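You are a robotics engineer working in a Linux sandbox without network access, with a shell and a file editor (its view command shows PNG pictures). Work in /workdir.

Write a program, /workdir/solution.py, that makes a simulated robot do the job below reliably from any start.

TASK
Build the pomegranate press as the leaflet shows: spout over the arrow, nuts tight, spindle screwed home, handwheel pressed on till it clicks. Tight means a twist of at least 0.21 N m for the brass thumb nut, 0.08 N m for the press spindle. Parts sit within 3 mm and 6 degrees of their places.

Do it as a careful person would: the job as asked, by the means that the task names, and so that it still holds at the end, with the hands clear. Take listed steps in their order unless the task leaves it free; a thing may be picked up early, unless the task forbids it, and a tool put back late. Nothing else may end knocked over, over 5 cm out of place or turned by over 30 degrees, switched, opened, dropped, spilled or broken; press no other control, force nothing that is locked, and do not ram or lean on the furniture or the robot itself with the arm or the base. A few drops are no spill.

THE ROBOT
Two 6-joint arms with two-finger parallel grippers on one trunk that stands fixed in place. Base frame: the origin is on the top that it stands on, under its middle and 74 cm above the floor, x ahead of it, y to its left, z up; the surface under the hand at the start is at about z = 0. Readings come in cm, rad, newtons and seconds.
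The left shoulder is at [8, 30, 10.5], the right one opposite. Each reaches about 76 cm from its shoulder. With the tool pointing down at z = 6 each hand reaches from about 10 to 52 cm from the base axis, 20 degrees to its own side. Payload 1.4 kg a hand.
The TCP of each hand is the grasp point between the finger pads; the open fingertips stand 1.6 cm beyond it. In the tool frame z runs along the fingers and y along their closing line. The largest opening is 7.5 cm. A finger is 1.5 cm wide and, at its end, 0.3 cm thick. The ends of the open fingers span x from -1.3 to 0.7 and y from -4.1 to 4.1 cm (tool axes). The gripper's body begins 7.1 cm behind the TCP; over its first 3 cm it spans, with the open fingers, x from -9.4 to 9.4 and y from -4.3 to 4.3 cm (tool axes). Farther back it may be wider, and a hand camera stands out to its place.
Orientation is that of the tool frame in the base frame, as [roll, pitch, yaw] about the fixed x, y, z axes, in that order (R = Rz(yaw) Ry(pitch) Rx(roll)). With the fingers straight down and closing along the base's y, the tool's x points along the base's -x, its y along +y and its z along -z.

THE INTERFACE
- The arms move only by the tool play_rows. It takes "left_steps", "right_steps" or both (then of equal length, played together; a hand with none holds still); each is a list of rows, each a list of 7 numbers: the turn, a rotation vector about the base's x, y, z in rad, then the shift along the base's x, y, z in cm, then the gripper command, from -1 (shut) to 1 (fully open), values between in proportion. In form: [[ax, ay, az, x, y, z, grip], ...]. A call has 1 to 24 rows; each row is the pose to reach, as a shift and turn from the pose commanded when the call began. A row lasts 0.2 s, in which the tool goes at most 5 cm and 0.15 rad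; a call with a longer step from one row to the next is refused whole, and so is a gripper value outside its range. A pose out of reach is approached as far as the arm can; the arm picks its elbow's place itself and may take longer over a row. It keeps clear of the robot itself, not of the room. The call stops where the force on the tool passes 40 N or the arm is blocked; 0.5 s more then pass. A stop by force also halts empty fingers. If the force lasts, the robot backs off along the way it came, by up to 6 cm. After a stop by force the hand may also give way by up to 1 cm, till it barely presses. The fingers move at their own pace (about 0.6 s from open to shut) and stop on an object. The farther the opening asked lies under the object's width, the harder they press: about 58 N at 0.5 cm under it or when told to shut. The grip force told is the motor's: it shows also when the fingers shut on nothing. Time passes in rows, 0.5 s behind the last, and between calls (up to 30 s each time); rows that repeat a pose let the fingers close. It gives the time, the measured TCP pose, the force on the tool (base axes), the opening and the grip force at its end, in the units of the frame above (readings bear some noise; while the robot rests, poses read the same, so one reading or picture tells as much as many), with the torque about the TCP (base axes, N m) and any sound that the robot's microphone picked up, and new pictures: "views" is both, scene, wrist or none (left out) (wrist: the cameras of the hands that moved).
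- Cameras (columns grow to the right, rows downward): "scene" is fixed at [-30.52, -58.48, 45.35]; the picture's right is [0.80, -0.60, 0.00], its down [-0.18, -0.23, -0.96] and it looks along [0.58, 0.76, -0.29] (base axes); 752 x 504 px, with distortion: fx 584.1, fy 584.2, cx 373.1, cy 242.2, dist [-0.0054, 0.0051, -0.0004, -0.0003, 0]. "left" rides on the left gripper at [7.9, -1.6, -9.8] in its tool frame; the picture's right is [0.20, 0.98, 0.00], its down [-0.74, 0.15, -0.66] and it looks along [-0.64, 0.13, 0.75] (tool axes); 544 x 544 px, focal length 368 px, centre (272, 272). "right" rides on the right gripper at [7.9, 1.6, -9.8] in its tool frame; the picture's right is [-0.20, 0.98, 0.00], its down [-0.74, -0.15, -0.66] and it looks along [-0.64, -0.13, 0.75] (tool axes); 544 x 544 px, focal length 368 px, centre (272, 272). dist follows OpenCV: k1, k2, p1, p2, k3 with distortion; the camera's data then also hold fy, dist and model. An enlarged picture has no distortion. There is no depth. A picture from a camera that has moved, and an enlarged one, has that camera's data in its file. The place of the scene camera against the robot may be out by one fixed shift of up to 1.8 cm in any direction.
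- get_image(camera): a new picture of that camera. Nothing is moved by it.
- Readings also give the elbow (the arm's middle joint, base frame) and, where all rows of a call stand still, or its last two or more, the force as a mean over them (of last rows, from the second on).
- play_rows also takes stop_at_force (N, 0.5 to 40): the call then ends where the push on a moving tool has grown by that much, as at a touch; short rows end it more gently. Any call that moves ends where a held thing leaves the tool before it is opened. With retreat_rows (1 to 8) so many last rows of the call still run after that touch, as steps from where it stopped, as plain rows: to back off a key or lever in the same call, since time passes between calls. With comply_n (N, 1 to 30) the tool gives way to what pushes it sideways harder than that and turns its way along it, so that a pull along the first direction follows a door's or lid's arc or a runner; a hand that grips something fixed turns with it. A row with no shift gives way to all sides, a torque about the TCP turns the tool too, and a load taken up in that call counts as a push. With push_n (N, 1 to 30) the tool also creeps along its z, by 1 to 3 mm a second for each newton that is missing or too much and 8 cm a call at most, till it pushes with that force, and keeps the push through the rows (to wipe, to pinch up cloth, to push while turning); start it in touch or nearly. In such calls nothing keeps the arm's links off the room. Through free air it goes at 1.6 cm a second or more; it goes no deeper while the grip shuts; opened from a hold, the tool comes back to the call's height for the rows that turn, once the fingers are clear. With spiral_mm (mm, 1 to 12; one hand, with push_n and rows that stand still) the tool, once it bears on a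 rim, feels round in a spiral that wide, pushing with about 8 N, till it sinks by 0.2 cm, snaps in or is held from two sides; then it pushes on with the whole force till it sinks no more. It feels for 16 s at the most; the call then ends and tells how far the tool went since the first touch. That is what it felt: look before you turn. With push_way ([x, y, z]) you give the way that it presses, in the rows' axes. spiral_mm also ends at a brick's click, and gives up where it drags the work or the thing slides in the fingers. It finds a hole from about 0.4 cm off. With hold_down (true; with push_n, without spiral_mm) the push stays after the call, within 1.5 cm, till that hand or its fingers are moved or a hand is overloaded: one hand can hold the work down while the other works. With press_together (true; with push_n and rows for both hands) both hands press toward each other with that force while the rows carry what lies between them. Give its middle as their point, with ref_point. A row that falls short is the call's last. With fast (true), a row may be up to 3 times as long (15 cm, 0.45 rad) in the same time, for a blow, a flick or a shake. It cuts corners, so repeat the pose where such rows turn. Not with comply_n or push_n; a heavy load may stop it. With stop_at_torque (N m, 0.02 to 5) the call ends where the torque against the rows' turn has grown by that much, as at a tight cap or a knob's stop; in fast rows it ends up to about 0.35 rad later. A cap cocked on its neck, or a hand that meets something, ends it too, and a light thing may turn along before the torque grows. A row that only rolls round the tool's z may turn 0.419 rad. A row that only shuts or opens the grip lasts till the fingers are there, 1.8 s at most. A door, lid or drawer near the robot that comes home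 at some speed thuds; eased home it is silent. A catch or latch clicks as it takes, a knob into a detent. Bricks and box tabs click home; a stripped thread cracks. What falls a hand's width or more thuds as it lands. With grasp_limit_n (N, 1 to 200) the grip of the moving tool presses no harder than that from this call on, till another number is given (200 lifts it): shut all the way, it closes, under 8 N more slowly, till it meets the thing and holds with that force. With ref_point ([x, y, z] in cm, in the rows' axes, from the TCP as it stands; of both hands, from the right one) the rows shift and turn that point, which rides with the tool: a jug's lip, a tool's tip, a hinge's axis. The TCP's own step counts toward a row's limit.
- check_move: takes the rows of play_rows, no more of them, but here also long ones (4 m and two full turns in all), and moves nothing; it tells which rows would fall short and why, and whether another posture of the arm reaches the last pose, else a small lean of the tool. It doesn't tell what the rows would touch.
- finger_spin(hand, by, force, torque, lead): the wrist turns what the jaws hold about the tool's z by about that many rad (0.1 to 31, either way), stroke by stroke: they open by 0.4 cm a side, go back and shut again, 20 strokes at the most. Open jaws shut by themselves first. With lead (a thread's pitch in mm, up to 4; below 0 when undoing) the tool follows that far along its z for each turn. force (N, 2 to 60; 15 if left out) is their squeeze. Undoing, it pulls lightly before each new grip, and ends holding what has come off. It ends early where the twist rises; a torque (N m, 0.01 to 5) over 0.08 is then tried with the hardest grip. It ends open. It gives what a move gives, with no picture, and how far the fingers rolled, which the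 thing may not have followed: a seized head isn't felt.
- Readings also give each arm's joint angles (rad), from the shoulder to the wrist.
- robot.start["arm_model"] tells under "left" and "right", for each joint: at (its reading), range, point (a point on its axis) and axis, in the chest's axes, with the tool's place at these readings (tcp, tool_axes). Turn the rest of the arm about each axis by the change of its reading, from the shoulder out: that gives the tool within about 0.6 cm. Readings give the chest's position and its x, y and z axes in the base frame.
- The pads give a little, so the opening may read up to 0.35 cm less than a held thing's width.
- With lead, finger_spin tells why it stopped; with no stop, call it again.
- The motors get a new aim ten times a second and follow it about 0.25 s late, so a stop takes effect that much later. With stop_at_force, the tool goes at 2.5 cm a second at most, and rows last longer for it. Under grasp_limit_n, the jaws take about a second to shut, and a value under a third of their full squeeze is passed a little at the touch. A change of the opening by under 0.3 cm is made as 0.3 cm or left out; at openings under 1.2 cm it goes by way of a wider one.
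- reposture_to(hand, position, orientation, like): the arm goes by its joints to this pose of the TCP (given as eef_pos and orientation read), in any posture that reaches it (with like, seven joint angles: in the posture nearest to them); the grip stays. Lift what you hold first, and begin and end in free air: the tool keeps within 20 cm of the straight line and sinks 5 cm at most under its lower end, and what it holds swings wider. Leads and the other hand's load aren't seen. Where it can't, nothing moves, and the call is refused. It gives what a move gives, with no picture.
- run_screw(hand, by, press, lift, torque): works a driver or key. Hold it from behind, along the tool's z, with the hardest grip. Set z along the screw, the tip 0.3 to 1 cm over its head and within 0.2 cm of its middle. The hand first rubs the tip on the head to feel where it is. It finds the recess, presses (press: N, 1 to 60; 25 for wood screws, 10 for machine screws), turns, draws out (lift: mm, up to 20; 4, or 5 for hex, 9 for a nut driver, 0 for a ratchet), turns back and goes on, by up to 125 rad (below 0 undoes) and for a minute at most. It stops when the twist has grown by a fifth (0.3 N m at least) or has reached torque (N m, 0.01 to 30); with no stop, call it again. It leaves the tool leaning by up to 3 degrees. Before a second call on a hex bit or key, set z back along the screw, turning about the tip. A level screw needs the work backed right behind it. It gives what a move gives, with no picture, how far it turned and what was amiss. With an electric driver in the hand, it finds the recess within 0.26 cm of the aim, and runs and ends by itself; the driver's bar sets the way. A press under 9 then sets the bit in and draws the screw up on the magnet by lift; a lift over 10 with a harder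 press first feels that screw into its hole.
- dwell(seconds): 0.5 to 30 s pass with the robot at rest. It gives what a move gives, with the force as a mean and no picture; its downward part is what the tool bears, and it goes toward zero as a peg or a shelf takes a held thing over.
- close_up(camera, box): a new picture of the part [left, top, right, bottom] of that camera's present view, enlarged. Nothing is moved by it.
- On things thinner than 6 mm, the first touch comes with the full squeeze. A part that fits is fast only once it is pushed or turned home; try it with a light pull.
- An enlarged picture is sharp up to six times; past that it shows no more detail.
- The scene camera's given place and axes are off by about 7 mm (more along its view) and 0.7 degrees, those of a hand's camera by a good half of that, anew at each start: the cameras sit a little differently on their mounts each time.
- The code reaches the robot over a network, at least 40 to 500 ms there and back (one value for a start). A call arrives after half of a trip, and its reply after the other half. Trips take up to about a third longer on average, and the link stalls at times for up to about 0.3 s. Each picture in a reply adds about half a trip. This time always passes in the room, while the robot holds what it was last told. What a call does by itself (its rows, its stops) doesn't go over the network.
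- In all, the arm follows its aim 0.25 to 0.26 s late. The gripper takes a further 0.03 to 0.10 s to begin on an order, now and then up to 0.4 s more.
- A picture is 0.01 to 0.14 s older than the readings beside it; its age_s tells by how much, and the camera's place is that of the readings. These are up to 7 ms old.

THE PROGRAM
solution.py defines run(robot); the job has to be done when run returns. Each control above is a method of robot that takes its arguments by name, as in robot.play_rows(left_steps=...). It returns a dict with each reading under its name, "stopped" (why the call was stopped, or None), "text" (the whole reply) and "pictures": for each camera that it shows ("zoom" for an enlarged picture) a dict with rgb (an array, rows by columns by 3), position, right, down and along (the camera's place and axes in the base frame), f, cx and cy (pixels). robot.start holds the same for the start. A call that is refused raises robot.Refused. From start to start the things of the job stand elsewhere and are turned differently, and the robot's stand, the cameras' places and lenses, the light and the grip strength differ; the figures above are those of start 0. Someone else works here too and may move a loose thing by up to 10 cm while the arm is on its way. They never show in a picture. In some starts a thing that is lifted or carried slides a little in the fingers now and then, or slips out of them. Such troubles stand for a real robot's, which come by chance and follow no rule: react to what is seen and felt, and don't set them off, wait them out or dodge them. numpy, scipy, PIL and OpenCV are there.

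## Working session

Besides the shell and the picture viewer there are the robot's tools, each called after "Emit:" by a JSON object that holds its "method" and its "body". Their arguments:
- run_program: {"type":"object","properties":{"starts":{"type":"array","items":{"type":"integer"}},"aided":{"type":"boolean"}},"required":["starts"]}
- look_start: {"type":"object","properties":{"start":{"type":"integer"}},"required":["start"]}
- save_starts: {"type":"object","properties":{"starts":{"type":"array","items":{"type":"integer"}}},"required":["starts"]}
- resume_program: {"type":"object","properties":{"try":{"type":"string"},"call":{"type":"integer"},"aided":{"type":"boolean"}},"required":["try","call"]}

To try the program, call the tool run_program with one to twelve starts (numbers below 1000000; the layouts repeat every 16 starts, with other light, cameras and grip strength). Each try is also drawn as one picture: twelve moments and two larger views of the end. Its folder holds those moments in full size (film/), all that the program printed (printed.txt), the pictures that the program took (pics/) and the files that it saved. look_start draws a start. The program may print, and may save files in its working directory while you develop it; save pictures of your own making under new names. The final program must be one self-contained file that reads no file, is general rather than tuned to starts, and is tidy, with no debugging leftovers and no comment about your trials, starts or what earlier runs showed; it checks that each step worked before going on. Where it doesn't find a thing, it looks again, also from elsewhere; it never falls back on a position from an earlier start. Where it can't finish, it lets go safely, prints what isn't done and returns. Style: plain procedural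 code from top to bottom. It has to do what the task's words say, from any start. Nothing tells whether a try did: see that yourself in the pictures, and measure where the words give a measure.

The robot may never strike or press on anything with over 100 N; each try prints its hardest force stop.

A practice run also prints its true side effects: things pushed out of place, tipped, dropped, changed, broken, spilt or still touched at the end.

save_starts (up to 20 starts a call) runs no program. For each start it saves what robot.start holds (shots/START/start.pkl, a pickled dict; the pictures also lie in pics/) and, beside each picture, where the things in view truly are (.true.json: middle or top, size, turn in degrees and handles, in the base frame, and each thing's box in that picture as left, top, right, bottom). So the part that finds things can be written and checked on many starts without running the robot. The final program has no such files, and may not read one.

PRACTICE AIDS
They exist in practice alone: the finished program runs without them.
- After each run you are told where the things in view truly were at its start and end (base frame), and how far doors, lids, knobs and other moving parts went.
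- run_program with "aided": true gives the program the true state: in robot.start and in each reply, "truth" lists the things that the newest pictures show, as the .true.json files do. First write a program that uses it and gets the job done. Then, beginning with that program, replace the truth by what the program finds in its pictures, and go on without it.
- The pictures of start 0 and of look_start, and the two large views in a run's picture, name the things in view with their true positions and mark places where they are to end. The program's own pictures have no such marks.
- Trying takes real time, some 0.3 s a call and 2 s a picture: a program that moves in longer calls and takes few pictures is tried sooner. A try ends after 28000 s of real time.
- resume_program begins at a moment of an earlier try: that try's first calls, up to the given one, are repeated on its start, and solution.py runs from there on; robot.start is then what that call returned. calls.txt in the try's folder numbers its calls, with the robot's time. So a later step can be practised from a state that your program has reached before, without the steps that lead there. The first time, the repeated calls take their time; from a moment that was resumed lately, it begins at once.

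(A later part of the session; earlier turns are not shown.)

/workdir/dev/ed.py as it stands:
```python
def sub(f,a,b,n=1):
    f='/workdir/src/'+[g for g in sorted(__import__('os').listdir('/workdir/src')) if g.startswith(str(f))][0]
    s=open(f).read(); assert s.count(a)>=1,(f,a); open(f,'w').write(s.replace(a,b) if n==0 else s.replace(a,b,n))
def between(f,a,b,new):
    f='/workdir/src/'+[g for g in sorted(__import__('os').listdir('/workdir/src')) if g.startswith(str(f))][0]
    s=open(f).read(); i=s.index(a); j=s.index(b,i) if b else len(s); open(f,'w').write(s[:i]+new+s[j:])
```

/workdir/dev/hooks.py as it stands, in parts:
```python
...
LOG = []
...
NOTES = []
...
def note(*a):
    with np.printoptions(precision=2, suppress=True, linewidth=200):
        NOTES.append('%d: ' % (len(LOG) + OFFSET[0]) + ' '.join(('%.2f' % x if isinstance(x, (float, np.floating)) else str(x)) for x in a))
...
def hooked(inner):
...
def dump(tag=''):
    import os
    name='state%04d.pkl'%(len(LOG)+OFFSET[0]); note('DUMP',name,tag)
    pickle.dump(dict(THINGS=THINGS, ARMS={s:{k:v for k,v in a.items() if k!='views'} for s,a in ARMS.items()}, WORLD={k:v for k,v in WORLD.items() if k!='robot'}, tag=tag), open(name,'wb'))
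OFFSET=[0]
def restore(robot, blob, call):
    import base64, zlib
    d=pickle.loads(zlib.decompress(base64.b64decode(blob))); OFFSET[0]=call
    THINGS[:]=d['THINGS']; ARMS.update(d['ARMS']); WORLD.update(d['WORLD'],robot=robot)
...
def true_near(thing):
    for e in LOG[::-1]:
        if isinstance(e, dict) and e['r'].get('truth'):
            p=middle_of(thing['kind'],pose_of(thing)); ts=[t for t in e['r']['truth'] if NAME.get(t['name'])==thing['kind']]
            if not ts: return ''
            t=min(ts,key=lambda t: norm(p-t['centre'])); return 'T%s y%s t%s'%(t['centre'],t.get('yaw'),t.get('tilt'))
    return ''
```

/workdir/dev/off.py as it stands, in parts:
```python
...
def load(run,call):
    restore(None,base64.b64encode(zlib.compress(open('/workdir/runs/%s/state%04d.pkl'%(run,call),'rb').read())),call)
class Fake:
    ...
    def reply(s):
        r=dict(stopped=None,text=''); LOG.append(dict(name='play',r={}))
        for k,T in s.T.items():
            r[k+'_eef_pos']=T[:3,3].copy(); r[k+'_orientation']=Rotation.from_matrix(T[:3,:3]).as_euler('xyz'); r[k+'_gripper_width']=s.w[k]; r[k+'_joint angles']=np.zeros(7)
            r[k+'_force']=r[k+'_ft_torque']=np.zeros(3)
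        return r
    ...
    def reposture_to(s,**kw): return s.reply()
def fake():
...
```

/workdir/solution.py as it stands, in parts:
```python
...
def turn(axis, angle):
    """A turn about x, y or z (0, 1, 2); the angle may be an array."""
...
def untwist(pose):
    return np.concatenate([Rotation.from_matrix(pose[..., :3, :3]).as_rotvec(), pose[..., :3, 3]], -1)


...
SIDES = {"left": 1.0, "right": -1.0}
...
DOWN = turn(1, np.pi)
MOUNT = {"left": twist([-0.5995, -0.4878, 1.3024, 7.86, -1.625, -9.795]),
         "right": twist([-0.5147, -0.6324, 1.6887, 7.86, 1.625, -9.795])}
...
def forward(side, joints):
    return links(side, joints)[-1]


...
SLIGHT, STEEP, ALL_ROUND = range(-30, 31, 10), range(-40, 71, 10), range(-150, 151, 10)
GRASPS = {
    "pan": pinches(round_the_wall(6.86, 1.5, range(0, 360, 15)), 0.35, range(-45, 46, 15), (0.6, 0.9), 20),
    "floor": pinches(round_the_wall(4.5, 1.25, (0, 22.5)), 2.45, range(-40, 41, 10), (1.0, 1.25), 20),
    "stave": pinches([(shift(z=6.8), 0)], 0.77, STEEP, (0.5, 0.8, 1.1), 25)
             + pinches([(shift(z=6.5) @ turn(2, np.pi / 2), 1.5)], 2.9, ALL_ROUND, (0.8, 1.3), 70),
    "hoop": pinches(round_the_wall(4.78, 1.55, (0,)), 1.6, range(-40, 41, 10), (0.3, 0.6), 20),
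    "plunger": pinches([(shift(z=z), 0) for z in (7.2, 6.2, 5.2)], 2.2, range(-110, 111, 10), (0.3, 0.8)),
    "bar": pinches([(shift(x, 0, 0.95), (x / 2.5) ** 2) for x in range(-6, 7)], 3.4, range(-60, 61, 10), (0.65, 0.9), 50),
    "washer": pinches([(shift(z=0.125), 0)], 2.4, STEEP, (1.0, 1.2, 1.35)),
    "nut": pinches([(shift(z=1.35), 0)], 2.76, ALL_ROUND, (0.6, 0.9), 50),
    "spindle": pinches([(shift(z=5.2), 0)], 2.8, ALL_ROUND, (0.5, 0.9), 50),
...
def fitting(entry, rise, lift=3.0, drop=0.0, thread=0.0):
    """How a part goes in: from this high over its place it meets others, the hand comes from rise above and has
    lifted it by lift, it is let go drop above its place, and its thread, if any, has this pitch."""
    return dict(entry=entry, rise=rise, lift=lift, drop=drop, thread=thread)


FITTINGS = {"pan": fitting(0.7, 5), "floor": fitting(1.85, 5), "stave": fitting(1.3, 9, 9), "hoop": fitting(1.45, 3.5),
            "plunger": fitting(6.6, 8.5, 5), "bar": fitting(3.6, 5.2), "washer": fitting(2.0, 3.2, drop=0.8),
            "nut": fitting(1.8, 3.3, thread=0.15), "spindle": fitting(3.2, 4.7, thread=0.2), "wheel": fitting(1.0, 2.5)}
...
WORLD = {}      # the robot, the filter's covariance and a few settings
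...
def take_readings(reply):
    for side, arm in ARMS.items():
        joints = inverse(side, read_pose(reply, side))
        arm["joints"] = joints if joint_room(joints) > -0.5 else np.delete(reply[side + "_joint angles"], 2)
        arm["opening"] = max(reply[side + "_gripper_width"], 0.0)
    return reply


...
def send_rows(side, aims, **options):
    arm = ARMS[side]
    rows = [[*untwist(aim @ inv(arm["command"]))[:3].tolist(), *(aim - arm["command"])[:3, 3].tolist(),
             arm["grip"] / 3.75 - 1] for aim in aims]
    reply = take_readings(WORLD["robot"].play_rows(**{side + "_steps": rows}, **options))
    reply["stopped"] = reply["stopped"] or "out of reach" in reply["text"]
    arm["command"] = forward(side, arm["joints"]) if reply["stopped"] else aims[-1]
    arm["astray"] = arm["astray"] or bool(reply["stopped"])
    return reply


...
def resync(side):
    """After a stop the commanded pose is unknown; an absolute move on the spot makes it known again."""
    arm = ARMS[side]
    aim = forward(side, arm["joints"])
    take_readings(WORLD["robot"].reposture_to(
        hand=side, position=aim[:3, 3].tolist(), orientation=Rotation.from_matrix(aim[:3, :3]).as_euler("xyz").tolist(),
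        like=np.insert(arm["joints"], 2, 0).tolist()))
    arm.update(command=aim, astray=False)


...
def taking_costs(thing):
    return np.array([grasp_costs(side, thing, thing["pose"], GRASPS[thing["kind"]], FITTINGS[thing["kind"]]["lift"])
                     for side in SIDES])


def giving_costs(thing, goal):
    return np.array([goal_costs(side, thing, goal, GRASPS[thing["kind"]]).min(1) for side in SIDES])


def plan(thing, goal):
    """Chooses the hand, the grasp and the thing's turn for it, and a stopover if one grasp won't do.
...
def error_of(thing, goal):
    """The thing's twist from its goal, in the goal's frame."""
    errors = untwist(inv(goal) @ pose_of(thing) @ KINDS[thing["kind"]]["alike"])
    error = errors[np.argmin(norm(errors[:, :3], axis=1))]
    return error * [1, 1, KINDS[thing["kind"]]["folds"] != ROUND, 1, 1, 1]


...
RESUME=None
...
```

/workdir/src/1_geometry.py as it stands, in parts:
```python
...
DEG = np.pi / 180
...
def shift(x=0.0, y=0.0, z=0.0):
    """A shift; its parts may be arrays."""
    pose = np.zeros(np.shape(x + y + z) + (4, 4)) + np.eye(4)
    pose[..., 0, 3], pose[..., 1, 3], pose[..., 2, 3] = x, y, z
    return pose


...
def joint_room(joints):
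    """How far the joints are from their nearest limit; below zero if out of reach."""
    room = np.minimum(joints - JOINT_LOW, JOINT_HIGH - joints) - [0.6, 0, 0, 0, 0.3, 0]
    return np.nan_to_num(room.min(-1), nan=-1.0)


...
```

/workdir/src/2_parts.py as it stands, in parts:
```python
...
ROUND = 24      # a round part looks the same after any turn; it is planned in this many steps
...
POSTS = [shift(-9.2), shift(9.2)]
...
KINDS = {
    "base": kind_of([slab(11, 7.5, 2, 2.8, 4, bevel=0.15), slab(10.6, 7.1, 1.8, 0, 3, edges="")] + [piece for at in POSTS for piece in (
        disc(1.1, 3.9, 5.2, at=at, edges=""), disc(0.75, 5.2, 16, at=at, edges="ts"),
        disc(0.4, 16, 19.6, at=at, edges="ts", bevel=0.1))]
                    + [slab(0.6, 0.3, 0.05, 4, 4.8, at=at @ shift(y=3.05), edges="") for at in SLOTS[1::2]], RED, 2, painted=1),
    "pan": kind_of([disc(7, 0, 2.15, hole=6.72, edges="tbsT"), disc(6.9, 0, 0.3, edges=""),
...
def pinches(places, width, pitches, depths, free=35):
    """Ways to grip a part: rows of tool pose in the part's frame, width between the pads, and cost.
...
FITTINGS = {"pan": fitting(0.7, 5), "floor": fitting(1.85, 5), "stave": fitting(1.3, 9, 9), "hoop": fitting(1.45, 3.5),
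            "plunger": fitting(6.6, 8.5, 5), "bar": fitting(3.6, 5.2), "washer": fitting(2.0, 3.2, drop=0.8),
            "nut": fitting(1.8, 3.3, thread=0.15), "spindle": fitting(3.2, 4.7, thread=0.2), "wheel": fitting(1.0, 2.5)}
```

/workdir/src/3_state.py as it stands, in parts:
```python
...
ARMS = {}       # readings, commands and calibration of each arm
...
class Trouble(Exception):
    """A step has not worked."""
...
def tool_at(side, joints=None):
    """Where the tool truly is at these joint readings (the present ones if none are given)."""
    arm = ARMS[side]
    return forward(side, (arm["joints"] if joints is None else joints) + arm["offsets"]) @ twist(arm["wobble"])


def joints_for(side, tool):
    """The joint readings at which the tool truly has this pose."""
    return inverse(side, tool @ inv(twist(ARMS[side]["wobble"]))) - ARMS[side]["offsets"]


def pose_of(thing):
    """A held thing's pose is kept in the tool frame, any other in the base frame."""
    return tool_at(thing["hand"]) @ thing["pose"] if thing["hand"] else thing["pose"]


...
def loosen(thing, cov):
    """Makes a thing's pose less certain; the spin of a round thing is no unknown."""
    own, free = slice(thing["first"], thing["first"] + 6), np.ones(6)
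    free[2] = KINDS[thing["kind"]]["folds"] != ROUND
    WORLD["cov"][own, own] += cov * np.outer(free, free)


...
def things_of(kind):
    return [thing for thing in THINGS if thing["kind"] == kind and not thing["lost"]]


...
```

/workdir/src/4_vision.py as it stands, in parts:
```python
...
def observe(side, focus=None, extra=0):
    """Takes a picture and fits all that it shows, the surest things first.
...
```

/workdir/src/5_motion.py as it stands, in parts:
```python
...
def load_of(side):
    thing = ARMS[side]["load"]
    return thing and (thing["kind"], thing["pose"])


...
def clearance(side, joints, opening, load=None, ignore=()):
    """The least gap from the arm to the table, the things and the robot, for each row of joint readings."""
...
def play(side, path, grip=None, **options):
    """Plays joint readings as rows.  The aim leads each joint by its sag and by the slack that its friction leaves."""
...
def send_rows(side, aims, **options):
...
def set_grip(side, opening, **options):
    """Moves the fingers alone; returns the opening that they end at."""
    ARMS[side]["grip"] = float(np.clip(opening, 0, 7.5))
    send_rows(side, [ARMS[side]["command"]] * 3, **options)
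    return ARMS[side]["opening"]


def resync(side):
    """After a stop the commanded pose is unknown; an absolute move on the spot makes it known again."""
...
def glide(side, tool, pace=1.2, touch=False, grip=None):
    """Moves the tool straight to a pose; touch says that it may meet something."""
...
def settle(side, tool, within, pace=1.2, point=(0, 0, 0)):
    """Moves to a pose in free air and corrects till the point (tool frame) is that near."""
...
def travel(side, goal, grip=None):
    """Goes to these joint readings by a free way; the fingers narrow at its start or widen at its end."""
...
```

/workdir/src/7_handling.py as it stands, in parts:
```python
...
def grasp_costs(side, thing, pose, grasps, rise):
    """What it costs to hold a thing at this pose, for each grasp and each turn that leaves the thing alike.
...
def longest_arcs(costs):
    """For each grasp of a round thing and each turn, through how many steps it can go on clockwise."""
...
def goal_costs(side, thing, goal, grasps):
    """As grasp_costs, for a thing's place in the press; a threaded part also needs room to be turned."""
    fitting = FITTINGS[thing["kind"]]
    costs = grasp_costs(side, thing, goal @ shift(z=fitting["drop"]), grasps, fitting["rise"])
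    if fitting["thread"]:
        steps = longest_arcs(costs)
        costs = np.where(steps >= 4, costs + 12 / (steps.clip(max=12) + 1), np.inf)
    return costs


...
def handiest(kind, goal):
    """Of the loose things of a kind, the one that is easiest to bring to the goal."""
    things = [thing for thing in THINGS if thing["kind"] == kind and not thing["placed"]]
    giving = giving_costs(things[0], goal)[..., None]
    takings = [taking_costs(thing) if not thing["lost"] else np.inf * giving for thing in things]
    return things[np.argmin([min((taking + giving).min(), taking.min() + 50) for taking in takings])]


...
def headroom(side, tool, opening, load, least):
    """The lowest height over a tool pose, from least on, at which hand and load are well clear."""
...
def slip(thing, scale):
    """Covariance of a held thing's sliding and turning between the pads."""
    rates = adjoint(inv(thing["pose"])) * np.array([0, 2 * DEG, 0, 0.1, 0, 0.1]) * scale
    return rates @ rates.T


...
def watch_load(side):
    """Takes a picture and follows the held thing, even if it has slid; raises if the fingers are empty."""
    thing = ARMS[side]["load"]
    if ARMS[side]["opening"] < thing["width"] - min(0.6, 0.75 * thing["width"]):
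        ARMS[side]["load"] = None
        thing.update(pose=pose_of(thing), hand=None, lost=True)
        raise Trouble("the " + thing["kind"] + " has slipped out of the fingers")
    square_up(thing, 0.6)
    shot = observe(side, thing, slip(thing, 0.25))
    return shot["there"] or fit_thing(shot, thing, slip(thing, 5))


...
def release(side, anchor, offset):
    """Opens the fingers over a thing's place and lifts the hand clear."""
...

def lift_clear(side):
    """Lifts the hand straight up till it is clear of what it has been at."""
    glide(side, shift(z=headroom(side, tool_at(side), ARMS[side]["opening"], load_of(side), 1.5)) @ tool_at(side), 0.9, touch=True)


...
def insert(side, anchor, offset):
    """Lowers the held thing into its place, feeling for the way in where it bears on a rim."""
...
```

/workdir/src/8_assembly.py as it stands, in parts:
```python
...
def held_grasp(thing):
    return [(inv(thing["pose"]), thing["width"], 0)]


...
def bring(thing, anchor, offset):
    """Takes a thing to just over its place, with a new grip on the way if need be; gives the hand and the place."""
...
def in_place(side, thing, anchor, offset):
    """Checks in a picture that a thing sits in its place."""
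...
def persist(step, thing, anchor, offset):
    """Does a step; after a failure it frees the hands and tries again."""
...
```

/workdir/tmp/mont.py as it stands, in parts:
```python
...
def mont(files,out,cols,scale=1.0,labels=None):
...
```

```bash
cd /workdir && cat > tmp/s7.py <<'E'
exec(open('/workdir/dev/off.py').read())
load('017_start32',493)
base=things_of('base')[0]; s=things_of('bar')[0]; goal=base['pose']@shift(z=16)
print(goal, ARMS['left']['offsets']/DEG)
for k in (0,1):
  for p in range(-70,71,10):
    T=goal@KINDS['bar']['alike'][k]@pinches([(shift(0,0,.95),0)],3.4,[p],(0.65,))[0][0]
    J=joints_for('left',shift(z=np.array([0,4.2]))@T); print(k,p,T[:3,2],J[0],J[1],joint_room(J),clearance('left',np.nan_to_num(J),3.96,None,[s]))
E
python tmp/s7.py
```

```text
[[ 0.01  1.    0.   29.58]
 [-1.    0.01  0.   28.44]
 [ 0.    0.    1.   16.  ]
 [ 0.    0.    0.    1.  ]] [-0.97  0.06  0.21  0.78 -0.72 -3.4 ]
0 -70 [-0.01  0.94 -0.34] [ 0.69  0.5   1.78  1.91  2.39 -0.33] [ 0.69  0.43  1.7   2.06  2.39 -0.33] [-0.37 -0.52] [-1.98 -1.16]
0 -60 [-0.01  0.87 -0.5 ] [ 0.68  0.38  1.76  1.82  2.33 -0.49] [ 0.68  0.34  1.64  1.97  2.33 -0.49] [-0.28 -0.44] [-2.18 -0.14]
0 -50 [-0.01  0.77 -0.64] [ 0.65  0.28  1.74  1.74  2.24 -0.64] [ 0.65  0.26  1.6   1.9   2.24 -0.64] [-0.2  -0.36] [-1.11  0.85]
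0 -40 [-0.01  0.64 -0.77] [ 0.61  0.18  1.73  1.67  2.15 -0.77] [ 0.61  0.18  1.57  1.83  2.15 -0.77] [-0.13 -0.3 ] [-0.96  2.27]
0 -30 [-0.01  0.5  -0.87] [ 0.55  0.09  1.72  1.61  2.03 -0.9 ] [ 0.55  0.11  1.54  1.78  2.03 -0.9 ] [-0.07 -0.24] [0.21 3.  ]
0 -20 [-0.    0.34 -0.94] [ 0.47  0.02  1.71  1.56  1.9  -1.02] [ 0.47  0.04  1.52  1.73  1.9  -1.02] [-0.02 -0.19] [1.43 3.  ]
0 -10 [-0.    0.17 -0.98] [ 0.38 -0.05  1.71  1.53  1.75 -1.13] [ 0.38 -0.01  1.51  1.7   1.75 -1.13] [ 0.01 -0.16] [1.56 3.  ]
0 0 [ 0. -0. -1.] [ 0.27 -0.09  1.71  1.51  1.59 -1.25] [ 0.27 -0.05  1.5   1.68  1.59 -1.25] [ 0.03 -0.14] [1.6 3. ]
0 10 [ 0.   -0.17 -0.98] [ 0.14 -0.12  1.71  1.5   1.42 -1.37] [ 0.14 -0.07  1.5   1.67  1.42 -1.37] [ 0.03 -0.14] [1.55 3.  ]
0 20 [ 0.   -0.34 -0.94] [ 0.01 -0.12  1.72  1.52  1.24 -1.5 ] [ 0.01 -0.07  1.5   1.69  1.24 -1.5 ] [ 0.01 -0.16] [1.47 3.  ]
0 30 [ 0.01 -0.5  -0.87] [-0.12 -0.1   1.72  1.57  1.07 -1.65] [-0.12 -0.06  1.51  1.74  1.07 -1.65] [-0.03 -0.2 ] [1.43 3.  ]
0 40 [ 0.01 -0.64 -0.77] [-0.24 -0.05  1.73  1.64  0.92 -1.82] [-0.24 -0.02  1.52  1.81  0.92 -1.82] [-0.11 -0.28] [1.42 3.  ]
0 50 [ 0.01 -0.77 -0.64] [-0.34  0.02  1.74  1.75  0.78 -2.01] [-0.34  0.04  1.54  1.91  0.78 -2.01] [-0.21 -0.38] [1.44 3.  ]
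0 60 [ 0.01 -0.87 -0.5 ] [-0.42  0.11  1.75  1.88  0.68 -2.25] [-0.42  0.12  1.58  2.05  0.68 -2.25] [-0.34 -0.51] [0.99 2.71]
0 70 [ 0.01 -0.94 -0.34] [-0.49  0.22  1.77  2.03  0.61 -2.51] [-0.49  0.2   1.63  2.2   0.61 -2.51] [-0.5  -0.66] [-0.58  1.92]
1 -70 [ 0.01 -0.94 -0.34] [-0.58  0.41  1.9   1.82  0.68  0.52] [-0.58  0.34  1.81  1.97  0.68  0.52] [-0.28 -0.44] [-1.98 -1.16]
1 -60 [ 0.01 -0.87 -0.5 ] [-0.57  0.29  1.88  1.72  0.76  0.71] [-0.57  0.24  1.76  1.88  0.76  0.71] [-0.19 -0.35] [-2.18 -0.14]
1 -50 [ 0.01 -0.77 -0.64] [-0.54  0.18  1.85  1.65  0.86  0.88] [-0.54  0.16  1.71  1.81  0.86  0.88] [-0.11 -0.27] [-1.11  0.85]
1 -40 [ 0.01 -0.64 -0.77] [-0.48  0.09  1.83  1.59  0.97  1.02] [-0.48  0.08  1.66  1.75  0.97  1.02] [-0.05 -0.22] [-0.96  2.27]
1 -30 [ 0.01 -0.5  -0.87] [-0.42  0.01  1.8   1.54  1.1   1.15] [-0.42  0.02  1.62  1.71  1.1   1.15] [-0.01 -0.18] [0.21 3.  ]
1 -20 [ 0.   -0.34 -0.94] [-0.33 -0.05  1.78  1.52  1.25  1.28] [-0.33 -0.03  1.58  1.68  1.25  1.28] [ 0.02 -0.15] [1.43 3.  ]
1 -10 [ 0.   -0.17 -0.98] [-0.22 -0.09  1.76  1.5   1.41  1.4 ] [-0.22 -0.06  1.55  1.67  1.41  1.4 ] [ 0.03 -0.13] [1.56 3.  ]
1 0 [-0.  0. -1.] [-0.1  -0.12  1.73  1.51  1.58  1.52] [-0.1  -0.07  1.52  1.67  1.58  1.52] [ 0.03 -0.14] [1.6 3. ]
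1 10 [-0.    0.17 -0.98] [ 0.02 -0.12  1.71  1.53  1.75  1.65] [ 0.02 -0.07  1.5   1.7   1.75  1.65] [ 0.01 -0.16] [1.54 3.  ]
1 20 [-0.    0.34 -0.94] [ 0.15 -0.09  1.7   1.57  1.92  1.79] [ 0.15 -0.05  1.48  1.74  1.92  1.79] [-0.04 -0.21] [1.47 3.  ]
1 30 [-0.01  0.5  -0.87] [ 0.28 -0.05  1.68  1.64  2.08  1.94] [ 0.28 -0.01  1.46  1.82  2.08  1.94] [-0.11 -0.28] [1.43 3.  ]
1 40 [-0.01  0.64 -0.77] [0.39 0.02 1.66 1.74 2.22 2.11] [0.39 0.05 1.46 1.91 2.22 2.11] [-0.2  -0.37] [1.42 3.  ]
1 50 [-0.01  0.77 -0.64] [0.48 0.11 1.66 1.85 2.33 2.3 ] [0.48 0.13 1.46 2.02 2.33 2.3 ] [-0.32 -0.49] [1.44 3.  ]
1 60 [-0.01  0.87 -0.5 ] [0.55 0.21 1.66 1.99 2.41 2.51] [0.55 0.21 1.49 2.15 2.41 2.51] [-0.45 -0.62] [0.99 2.71]
1 70 [-0.01  0.94 -0.34] [0.61 0.31 1.68 2.13 2.46 2.73] [0.61 0.3  1.53 2.29 2.46 2.73] [-0.68 -0.75] [-0.58  1.92]
```

```bash
cd /workdir && R=runs/017_start34; ls $R/v06[89]* $R/v07*; python - <<'E'
from PIL import Image
import sys; sys.path.insert(0,'tmp'); from mont import mont
import numpy as np
R='runs/017_start34/'
ims=[np.array(Image.open(R+f'v{k:04d}.jpg').crop((200,150,600,550)).resize((800,800),Image.LANCZOS)) for k in (692,698,719,743)]
mont(ims,'tmp/m.jpg',2,1)
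E
```

```text
runs/017_start34/v0680.jpg
runs/017_start34/v0689.jpg
runs/017_start34/v0693.jpg
runs/017_start34/v0695.jpg
runs/017_start34/v0698.jpg
runs/017_start34/v0701.jpg
runs/017_start34/v0704.jpg
runs/017_start34/v0709.jpg
runs/017_start34/v0711.jpg
runs/017_start34/v0714.jpg
runs/017_start34/v0719.jpg
runs/017_start34/v0727.jpg
runs/017_start34/v0730.jpg
runs/017_start34/v0736.jpg
runs/017_start34/v0743.jpgTraceback (most recent call last):
  File "<stdin>", line 5, in <module>
    fp = builtins.open(filename, "rb")
FileNotFoundError: [Errno 2] No such file or directory: 'runs/017_start34/v0692.jpg'
```

```bash
cd /workdir && python - <<'E'
from PIL import Image
import sys; sys.path.insert(0,'tmp'); from mont import mont
import numpy as np
R='runs/017_start34/'
ims=[np.array(Image.open(R+f'v{k:04d}.jpg').crop((200,150,600,550)).resize((750,750),Image.LANCZOS)) for k in (698,701,719,680)]
mont(ims,'tmp/m.jpg',2,1)
E
grep fits runs/017_start34/notes.txt | awk -F: '$1>690' | cut -c1-250
```

```text
693: fits block:0.78/198/3.4 nut:0.95/89/1.2 washe:0.93/60/1.7 washe:0.89/63/0.5
695: fits block:0.85/198/1.9 nut:0.94/89/1.6 washe:0.96/56/1.0 washe:0.94/61/0.6
698: fits block:0.91/195/2.9 nut:0.90/91/2.4 washe:0.95/20/1.1 washe:0.91/59/0.3
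701: fits block:0.82/186/2.0 nut:0.93/89/2.1 washe:1.00/60/0.9 washe:0.94/43/0.6
704: fits base:0.82/39/2.3 bar:0.90/140/4.4 wheel:0.84/56/2.5 washe:0.87/41/0.8
709: fits base:0.92/37/2.9 bar:0.91/134/3.0 wheel:0.88/59/2.5 washe:0.87/41/0.5
711: fits base:0.86/36/3.8 bar:0.91/132/2.2 wheel:0.92/59/2.1 washe:0.88/43/0.4
714: fits base:0.99/55/2.1 bar:0.96/153/1.9 wheel:1.00/13/0.7 washe:0.95/44/0.5
719: fits base:0.94/61/2.9 bar:0.95/186/2.2 wheel:1.00/14/0.6 washe:0.92/44/0.2
727: fits base:0.93/58/3.9 bar:0.94/186/2.1 wheel:1.00/15/1.7 washe:0.90/44/0.3
730: fits base:0.96/55/0.7 bar:0.96/187/4.0 wheel:1.00/13/1.6 washe:0.88/44/0.2
736: fits base:0.92/55/0.6 bar:0.97/184/1.6 wheel:1.00/13/0.5 washe:0.93/45/0.3
743: fits base:0.96/56/0.8 bar:0.96/184/1.1 wheel:1.00/10/0.2 washe:0.95/44/0.2
```

View /workdir/tmp/m.jpg

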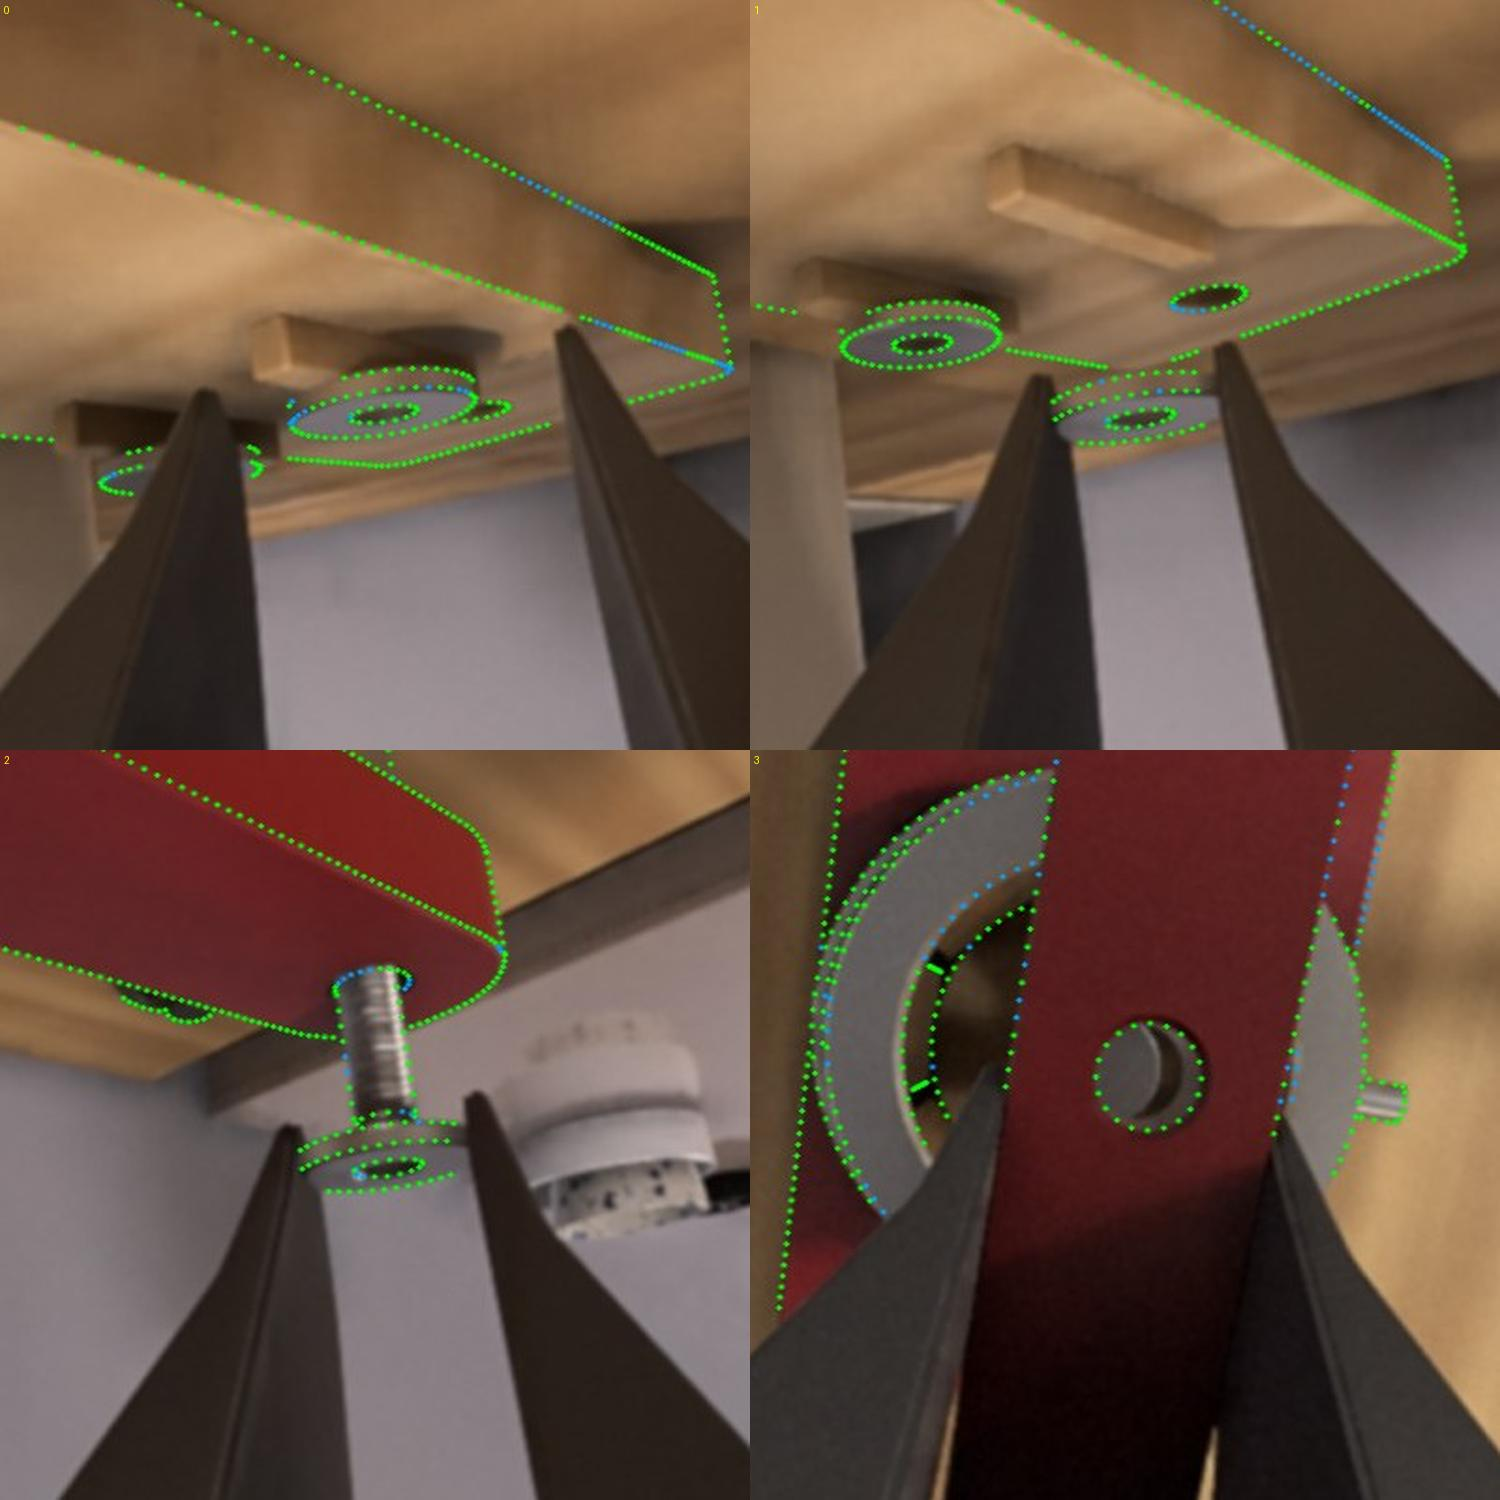

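```bash
cd /workdir && cat > dev/mk.py <<'E'
"""mk.py dev|final|EXPERIMENT [run call]...: concatenates src/*.py (+dev hooks, +saved states) into solution.py"""
import sys,glob,base64,zlib
text=''.join(open(f).read() for f in sorted(glob.glob('/workdir/src/[0-9]*.py')))
if sys.argv[1]=='final':
    text=''.join(l for l in text.splitlines(True) if '#DBG' not in l)
else:
    text+='\n'+open('/workdir/dev/hooks.py').read()+'\n'
    text+='RESUME=%r\n'%[(base64.b64encode(zlib.compress(open('/workdir/runs/%s/state%04d.pkl'%(r,int(c)),'rb').read())).decode(),int(c)) for r,c in zip(sys.argv[2::2],sys.argv[3::2])]
    if sys.argv[1]!='dev': text+=open(sys.argv[1]).read()
    text+='\nrun = hooked(run)\n'
open('/workdir/solution.py','w').write(text); compile(text,'solution.py','exec'); print(len(text.splitlines()),'lines')
E
cat >> dev/hooks.py <<'E'
def resume(robot):
    import base64, zlib
    def miss(blob):
        d=pickle.loads(zlib.decompress(base64.b64decode(blob))); s=robot.start
        if 'left_eef_pos' in s: return sum(norm(forward(k,d['ARMS'][k]['joints'])[:3,3]-s[k+'_eef_pos']) for k in SIDES)
        return min(norm((forward(k,d['ARMS'][k]['joints'])@MOUNT[k])[:3,3]+d['ARMS'][k]['origin']-p['position']) for k,p in s['pictures'].items() if k in SIDES)
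    blob,call=min(RESUME,key=lambda r:miss(r[0])); restore(robot,blob,call); note('resumed',call,miss(blob)); return call
def vacant(kind, anchor, places): return [p for p in places if not any(t['placed'] and norm(error_of(t, anchor['pose'] @ p)[3:]) < 1 for t in things_of(kind))]
def last(side): r=[e['r'] for e in LOG if 'left_force' in e['r']][-1]; return 'F%s M%s w%s'%(r[side+'_force'],r[side+'_ft_torque'],r[side+'_gripper_width'])
E
python - <<'E'
exec(open('/workdir/dev/ed.py').read())
sub(2,'''3.4, range(-60, 61, 10), (0.65, 0.9), 50),''','''3.4, range(-60, 61, 10), (0.65, 0.9), 50)
           + pinches([(shift(x, 0, 0.92) @ turn(0, skew * DEG), 2 + (x / 2.5) ** 2) for x in range(-3, 4) for skew in (-16, 16)],
                     3.6, SLIGHT, (1.25,), 20),''')
sub(2,'''"bar": fitting(3.6, 5.2)''','''"bar": fitting(3.6, 4.4)''')
sub(5,'''    aim = forward(side, arm["joints"])
    take_readings(WORLD["robot"].reposture_to(''','''    aim = forward(side, arm["joints"] + arm["lead"][:, 0])
    take_readings(WORLD["robot"].reposture_to(''')
sub(5,'''    arm["command"] = forward(side, arm["joints"]) if reply["stopped"] else aims[-1]
''','''    reply["stopped"] = reply["stopped"] or "push_n" in options
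    arm["command"] = forward(side, arm["joints"]) if reply["stopped"] else aims[-1]
''')
E
cat > tmp/s6.py <<'E'
exec(open('/workdir/dev/off.py').read())
load('017_start32',493)
base=things_of('base')[0]; s=things_of('bar')[0]; goal=base['pose']@shift(z=16)
G=GRASPS['bar']
t=taking_costs(s).min(2); g=giving_costs(s,goal)
for i in range(len(G)):
    if G[i][1]>3.5 and G[i][0][0,3]**2<3 and np.isfinite([t[0,i],g[0,i]]).any(): print(untwist(G[i][0]@DOWN),t[0,i].round(2),g[0,i].round(2))
plan(s,goal); print(NOTES[-1])
E
python tmp/s6.py
```

```text
[-0.28  0.35 -0.05 -1.55  0.32  2.04] inf 3.84
[-0.28  0.35 -0.05 -0.55  0.32  2.04] inf 3.51
[-0.28  0.17 -0.02 -0.76  0.34  2.1 ] inf 3.08
[-0.28 -0.    0.   -0.98  0.34  2.12] inf 3.0
[-0.28 -0.17  0.02 -1.19  0.34  2.11] inf 3.37
[ 0.28  0.17  0.02 -0.76 -0.34  2.1 ] inf 3.41
[ 0.28 -0.   -0.   -0.98 -0.34  2.12] inf 3.03
[ 0.28 -0.17 -0.02 -1.19 -0.34  2.11] inf 3.09
[ 0.28 -0.35 -0.05 -1.4  -0.33  2.06] inf 3.64
[-0.28  0.17 -0.02  0.24  0.34  2.1 ] inf 2.98
[-0.28 -0.    0.    0.02  0.34  2.12] inf 2.84
[-0.28 -0.17  0.02 -0.19  0.34  2.11] inf 3.11
[ 0.28 -0.   -0.    0.02 -0.34  2.12] inf 2.87
[ 0.28 -0.17 -0.02 -0.19 -0.34  2.11] inf 2.89
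[ 0.28 -0.35 -0.05 -0.4  -0.33  2.06] inf 3.26
[-0.28  0.17 -0.02  1.24  0.34  2.1 ] inf 3.21
[-0.28 -0.    0.    1.02  0.34  2.12] inf 3.01
[-0.28 -0.17  0.02  0.81  0.34  2.11] inf 3.19
[ 0.28 -0.   -0.    1.02 -0.34  2.12] inf 3.04
[ 0.28 -0.17 -0.02  0.81 -0.34  2.11] inf 3.01
[ 0.28 -0.35 -0.05  0.6  -0.33  2.06] inf 3.28
[ 0.28 -0.35 -0.05  1.6  -0.33  2.06] inf 3.67
[ 0.27 -0.52 -0.07  1.4  -0.3   1.97] inf 4.31Traceback (most recent call last):
  File "/workdir/tmp/s6.py", line 8, in <module>
    plan(s,goal); print(NOTES[-1])
    ~~~~^^^^^^^^
  File "all", line 1374, in plan
Trouble: no grasp takes the bar to its place
```

```bash
cd /workdir && python - <<'E'
exec(open('/workdir/dev/ed.py').read())
sub(2,'''3.4, range(-60, 61, 10), (0.65, 0.9), 50)
           + pinches([(shift(x, 0, 0.92) @ turn(0, skew * DEG), 2 + (x / 2.5) ** 2) for x in range(-3, 4) for skew in (-16, 16)],
                     3.6, SLIGHT, (1.25,), 20),''','''3.4, range(-60, 61, 10), (0.65, 0.9), 50),''')
sub(2,'''"bar": fitting(3.6, 4.4)''','''"bar": fitting(3.6, 4.8)''')
sub(7,'''    if fitting["thread"]:
''','''    for lean in (-20, -12, 12, 20) if thing["kind"] == "bar" else ():      # its holes let it go on leaning
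        costs = np.minimum(costs, grasp_costs(side, thing, goal @ turn(0, lean * DEG), grasps, fitting["rise"]) + abs(lean) / 5)
    if fitting["thread"]:
''')
between(7,'def lift_clear(side):',None,'''def leaned(side, pose, hold=np.eye(4)):
    """A pose, leaned by as little as brings it within the wrist's reach; hold carries it to the tool."""
    poses = pose @ np.array([turn(axis, sign * lean * DEG) for lean in np.arange(0, 20, 0.5) for axis in (0, 1) for sign in (1, -1)])
    return poses[np.argmax(joint_room(joints_for(side, poses @ hold)).clip(max=0.022))]


def tool_for(side, pose):
    """The tool pose that brings the held thing to a pose, or leans it there."""
    hold = inv(ARMS[side]["load"]["pose"])
    return leaned(side, pose, hold) @ hold


def lift_clear(side):
    """Lifts the hand straight up till it is clear of what it has been at."""
    height = headroom(side, tool_at(side), ARMS[side]["opening"], load_of(side), 2.0)
    glide(side, leaned(side, shift(z=height) @ tool_at(side)), 0.9, touch=True)


def error_of(thing, goal):
    """The thing's twist from its goal, in the goal's frame."""
    errors = untwist(inv(goal) @ pose_of(thing) @ KINDS[thing["kind"]]["alike"])
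    error = errors[np.argmin(norm(errors[:, :3], axis=1))]
    return error * [1, 1, KINDS[thing["kind"]]["folds"] != ROUND, 1, 1, 1]


def line_up(side, anchor, offset, within):
    """Brings the held thing to a pose against the anchor, looking and correcting till it is that near."""
    thing = ARMS[side]["load"]
    for _ in range(3):
        settle(side, tool_for(side, anchor["pose"] @ offset), within, 0.8, thing["pose"][:3, 3])
        watch_load(side)
        error = error_of(thing, tool_for(side, anchor["pose"] @ offset) @ thing["pose"])
        note("line up", error[:3] / DEG, error[3:], true_near(thing))  #DBG
        if norm(error[3:5]) < 1.3 * within and abs(error[5]) < 0.2 and norm(error[:3]) < 1.5 * DEG:
            break


def come_over(side, anchor, offset, costs, entry):
    """Carries the held thing to just over its place; gives the place in the turn that suits the hand."""
    thing = ARMS[side]["load"]
    if not np.isfinite(costs).any():
        raise Trouble("the " + thing["kind"] + " sits badly in the hand")
    offset = offset @ KINDS[thing["kind"]]["alike"][np.argmin(costs)]
    height = headroom(side, anchor["pose"] @ offset @ inv(thing["pose"]), thing["width"], load_of(side), entry + 1.2)
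    travel(side, joints_for(side, tool_for(side, anchor["pose"] @ shift(z=height) @ offset)))
    watch_load(side)
    line_up(side, anchor, shift(z=height) @ offset, 0.15)
    line_up(side, anchor, shift(z=entry + 0.35) @ offset, 0.07)
    return offset


def sink(side, anchor, offset, depth):
    """Lowers the held thing to its place and aims depth beyond it; gives how high it has stayed."""
    thing = ARMS[side]["load"]
    glide(side, tool_for(side, anchor["pose"] @ shift(z=-depth) @ offset), 0.3, touch=True)
    error = error_of(thing, anchor["pose"] @ offset)
    note("sink", depth, error[:3] / DEG, error[3:], true_near(thing), last(side))  #DBG
    return error[5]


def feel_round(side, anchor, offset, radius):
    """Presses the held thing lightly on the rim that it bears on and circles outward; gives how high it has stayed."""
    thing, parts = ARMS[side]["load"], np.linspace(0, 1, 44)
    height = error_of(thing, anchor["pose"] @ offset)[5]
    tool = tool_for(side, anchor["pose"] @ shift(z=height - 0.5) @ offset)
    radii, angles = radius * np.minimum(parts * 1.2 + 0.1, (1 - parts) * 8).clip(max=1), parts * 8 * np.pi
    moves = shift(radii * np.cos(angles), radii * np.sin(angles)) @ turn(2, 2 * DEG * np.sin(0.7 * angles) * (parts < 0.9))
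    play(side, joints_for(side, tool @ thing["pose"] @ moves @ inv(thing["pose"])))
    error = error_of(thing, anchor["pose"] @ offset)
    note("feel", radius, error[:3] / DEG, error[3:], true_near(thing))  #DBG
    return error[5]


def insert(side, anchor, offset):
    """Lowers the held thing into its place, feeling for the way in where it bears on a rim."""
    thing = ARMS[side]["load"]
    fitting = FITTINGS[thing["kind"]]
    offset, entry = shift(z=fitting["drop"]) @ offset, fitting["entry"] - fitting["drop"]
    mouth = max(entry - 0.7, 0)
    for radius in (0.25, 0.35, 0.5):
        height = sink(side, anchor, shift(z=mouth) @ offset, 0.1) + mouth
        if height > mouth + 0.3:
            height = feel_round(side, anchor, offset, radius)
        if height < mouth + 0.45:
            height = sink(side, anchor, offset, 0.3)
            if height > 0.2:
                height = min(feel_round(side, anchor, offset, radius), sink(side, anchor, offset, 0.5))
            if height < 0.42:
                sink(side, anchor, shift(z=height) @ offset, 0)
                return
        loosen(thing, slip(thing, 1))
        glide(side, leaned(side, shift(z=entry + 0.5 - height) @ tool_at(side)), 0.6, touch=True)
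        line_up(side, anchor, shift(z=entry + 0.35) @ offset, 0.07)
    raise Trouble("the " + thing["kind"] + " does not go into its place")
''')
E
cat > dev/e8.py <<'E'
def spiral(side, **kw):
    r = send_rows(side, [ARMS[side]['command']] * 2, push_way=[0, 0, -1], **kw)
    note('spiral', kw, r['t'], last(side), true_near(ARMS[side]['load'])); note(r['text'][:0], [l for l in r['text'].splitlines() if not l.startswith(('left_','right_','chest','t:','truth'))][:4])
def arc(side, thing, anchor, offset, grasp, a0, a1, z0, z1, step=0.135, **kw):
    n = int(abs(a1 - a0) / step) + 1
    k = np.linspace(0, 1, n + 1)[1:]
    tools = anchor['pose'] @ offset @ shift(z=z0 + (z1 - z0) * k) @ turn(2, a0 + (a1 - a0) * k) @ grasp
    return play(side, joints_for(side, tools), **kw)
def run(robot):
    call = resume(robot)
    base, bar = things_of('base')[0], things_of('bar')[0]
    persist(set_in, bar, base, shift(z=16))
    for n, post in enumerate(vacant('washer', base, [p @ shift(z=17.57) for p in POSTS])):
        thing = handiest('washer', base['pose'] @ post)
        side, offset = bring(thing, base, post)
        for d in ([(0.3, 0), (-0.3, 0), (0, 0.3), (0, -0.3), (0, 0)] if n == 0 else [(0, 0)]):
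            line_up(side, base, shift(z=2.3) @ offset @ shift(*d), 0.07)
            spiral(side, push_n=3, spiral_mm=6)
            e = error_of(thing, base['pose'] @ offset); note('after', d, e[:3] / DEG, e[3:])
            if d != (0, 0):
                glide(side, shift(z=3.0 - e[5]) @ tool_at(side), 0.6, touch=True); resync(side); loosen(thing, slip(thing, 1)); watch_load(side)
        release(side, base, offset)
        in_place(side, thing, base, offset); thing['placed'] = True; dump('washer')
    for post in [p @ shift(z=17.82) for p in POSTS][:1]:
        thing = handiest('nut', base['pose'] @ post)
        side, offset = bring(thing, base, post)
        dump('over')
        h = sink(side, base, shift(z=1.8) @ offset, 0.3) + 1.8
        spiral(side, push_n=3, spiral_mm=5)
        e = error_of(thing, base['pose'] @ offset); note('after', e[:3] / DEG, e[3:]); h = e[5]
        watch_load(side); e = error_of(thing, base['pose'] @ offset); note('after', e[:3] / DEG, e[3:]); h = e[5]
        grasp = inv(thing['pose'])
        costs = grasp_costs(side, thing, base['pose'] @ offset, held_grasp(thing), 2.0)
        span = min(longest_arcs(costs)[0, 0], 12) * 15 * DEG; note('span', span / DEG)
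        for k in range(45):
            dz = 0.15 * span / 2 / np.pi
            r = arc(side, thing, base, offset, grasp, 0, -span, h - 0.25, h - 0.25 - dz, stop_at_torque=0.25)
            e = error_of(thing, base['pose'] @ offset); note('stroke', k, r['t'], e[3:], true_near(thing), last(side)); h -= dz
            a = untwist(inv(base['pose'] @ offset) @ pose_of(thing))[2]
            if r['stopped']: note('at', a / DEG); dump('stopped')
            set_grip(side, 4.0)
            if r['stopped']: resync(side)
            arc(side, thing, base, offset, grasp, a, 0, h, h)
            note('back', true_near(thing), last(side))
            if k % 3 == 0:
                loosen(thing, slip(thing, 2)); observe(side, thing); e = error_of(thing, base['pose'] @ offset); note('seen', e[:3] / DEG, e[3:], h); h = e[5]
                thing['pose'] = inv(grasp)
            set_grip(side, 0, grasp_limit_n=20)
            if k in (2, 20, 26): dump('stroke')
            if h < 0.3 and r['stopped']: break
E
sed -i 's/pose=pose_of(thing), hand=None, lost=True/pose=pose_of(thing), hand=None, lost=True/' src/7_handling.py
python - <<'E'
import re
s=open('/workdir/dev/hooks.py').read()
s=s.replace("d=pickle.loads(zlib.decompress(base64.b64decode(blob))); OFFSET[0]=call","d=pickle.loads(zlib.decompress(base64.b64decode(blob))); OFFSET[0]=call")
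open('/workdir/dev/hooks.py','w').write(s)
E
cat > tmp/s8.py <<'E'
exec(open('/workdir/dev/off.py').read())
exec(open('/workdir/dev/e8.py').read())
resume=lambda r:0; dump=lambda *a:0; spiral=lambda *a,**k:0; last=lambda s:''
for R,c in (('017_start32',493),('017_start34',689)):
    load(R,c); F=fake(); NOTES[:]=[]
    old=F.reply; F.reply=lambda: dict(old(),t=0)
    try: run(F)
    except Exception: print(traceback.format_exc()[-700:])
    print('\n'.join(n for n in NOTES if any(k in n for k in('plan','span','TROUBLE','sink','stroke 1 '))))
    exec(open('/workdir/dev/off.py').read()); exec(open('/workdir/dev/e8.py').read()); resume=lambda r:0; dump=lambda *a:0; spiral=lambda *a,**k:0; last=lambda s:''
E
python tmp/s8.py
```

```text
493: plan bar 0 6.33 1.21 grasp [ 0.   -0.    0.   -0.08  0.    1.85] False
504: sink 0.10 [-7.5  0.   0. ] [ 0.  -0.  -0.1]  
505: sink 0.30 [0. 0. 0.] [ 0.  -0.  -0.3]  
506: sink 0 [0. 0. 0.] [ 0.  0. -0.]  
508: plan washer 0 2.56 1.19 grasp [ 0.   -0.35  0.   -0.4   0.    1.26] False
533: plan washer 0 2.63 1.17 grasp [ 0.   -0.35  0.   -0.4   0.    1.26] False
545: plan nut 0 3.84 0.72 grasp [ 0.   -0.52  0.   -0.45  0.    1.78] False
557: sink 0.30 [-0. -0.  0.] [-0.   0.  -0.3]  
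557: span 105.00
562: stroke 1 0 [ 0.   -0.    1.16]  
689: plan washer 1 3.24 1.00 grasp [ 0.   -0.7   0.   -0.76  0.    1.05] False
715: plan washer 1 2.63 1.03 grasp [ 0.   -0.35  0.   -0.4   0.    1.26] False
727: plan nut 0 4.29 1.11 grasp [ 0.   -0.7   0.   -0.52  0.    1.7 ] False
738: sink 0.30 [ 0. -0.  0.] [ 0.   0.  -0.3]  
738: span 105.00
743: stroke 1 0 [ 0.   -0.    1.16]  
```

```bash
cd /workdir && python dev/mk.py dev/e8.py 017_start32 493 017_start34 689
```

```text
1849 lines
```

Emit:
{"method": "resume_program", "body": {"try": "017_start32", "call": 493, "aided": true}}

```text
start 32: the program ran to its end; ended at 1345 s after 221 calls; force stops 0; side effects: pr nut1 is still touched; picture: runs/018_start32/film.png
truly, at the start (base frame, cm): juice pan middle [11.7, 54.2, 1.1], turned -34.0 degrees; basket floor middle [43.6, 48.6, 0.9], turned -101.0 degrees; oak stave middle [23.0, 10.9, 4.3], turned -101.0 degrees; oak stave middle [22.2, 6.4, 4.3], turned -101.0 degrees; oak stave middle [21.3, 2.0, 4.3], turned -101.0 degrees; oak stave middle [20.4, -2.4, 4.3], turned -101.0 degrees; oak stave middle [27.7, 9.9, 4.3], turned -101.0 degrees; oak stave middle [26.9, 5.5, 4.3], turned -101.0 degrees; oak stave middle [26.0, 1.1, 4.3], turned -101.0 degrees; oak stave middle [25.1, -3.3, 4.3], turned -101.0 degrees; basket hoop middle [39.8, 9.2, 0.9], turned -86.0 degrees; pressing plunger middle [38.9, 62.1, 4.2], turned -79.0 degrees; crossbar middle [42.6, 28.2, 0.8], turned -90.0 degrees; washer middle [41.1, -3.0, 2.7], turned -90.0 degrees; washer middle [41.1, -7.0, 2.7], turned -90.0 degrees; brass thumb nut middle [14.5, 3.8, 1.0], turned -57.0 degrees
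truly, at the end (base frame, cm): juice pan middle [28.9, 28.2, 5.1], turned -93.0 degrees; basket floor middle [30.0, 28.1, 5.3], turned -92.0 degrees; oak stave middle [25.6, 28.3, 8.6], turned -92.0 degrees; oak stave middle [33.0, 24.9, 8.6], turned 44.0 degrees; oak stave middle [27.0, 31.4, 8.6], turned 43.0 degrees; oak stave middle [33.3, 31.1, 8.6], turned -47.0 degrees; oak stave middle [34.4, 28.0, 8.6], turned -92.0 degrees; oak stave middle [30.2, 32.5, 8.6], turned -2.0 degrees; oak stave middle [29.9, 23.7, 8.6], turned -1.0 degrees; oak stave middle [26.8, 25.2, 8.6], turned -47.0 degrees; basket hoop middle [30.0, 28.1, 11.8], turned -88.0 degrees; pressing plunger middle [30.1, 28.2, 10.4], turned -125.0 degrees; crossbar middle [30.3, 28.3, 16.8], turned 88.0 degrees; washer middle [30.5, 37.4, 17.8], turned -57.0 degrees; washer middle [30.0, 19.0, 17.8], turned -84.0 degrees; brass thumb nut middle [30.5, 37.4, 19.6], turned -104.0 degrees
calls 221 cpu 21
```

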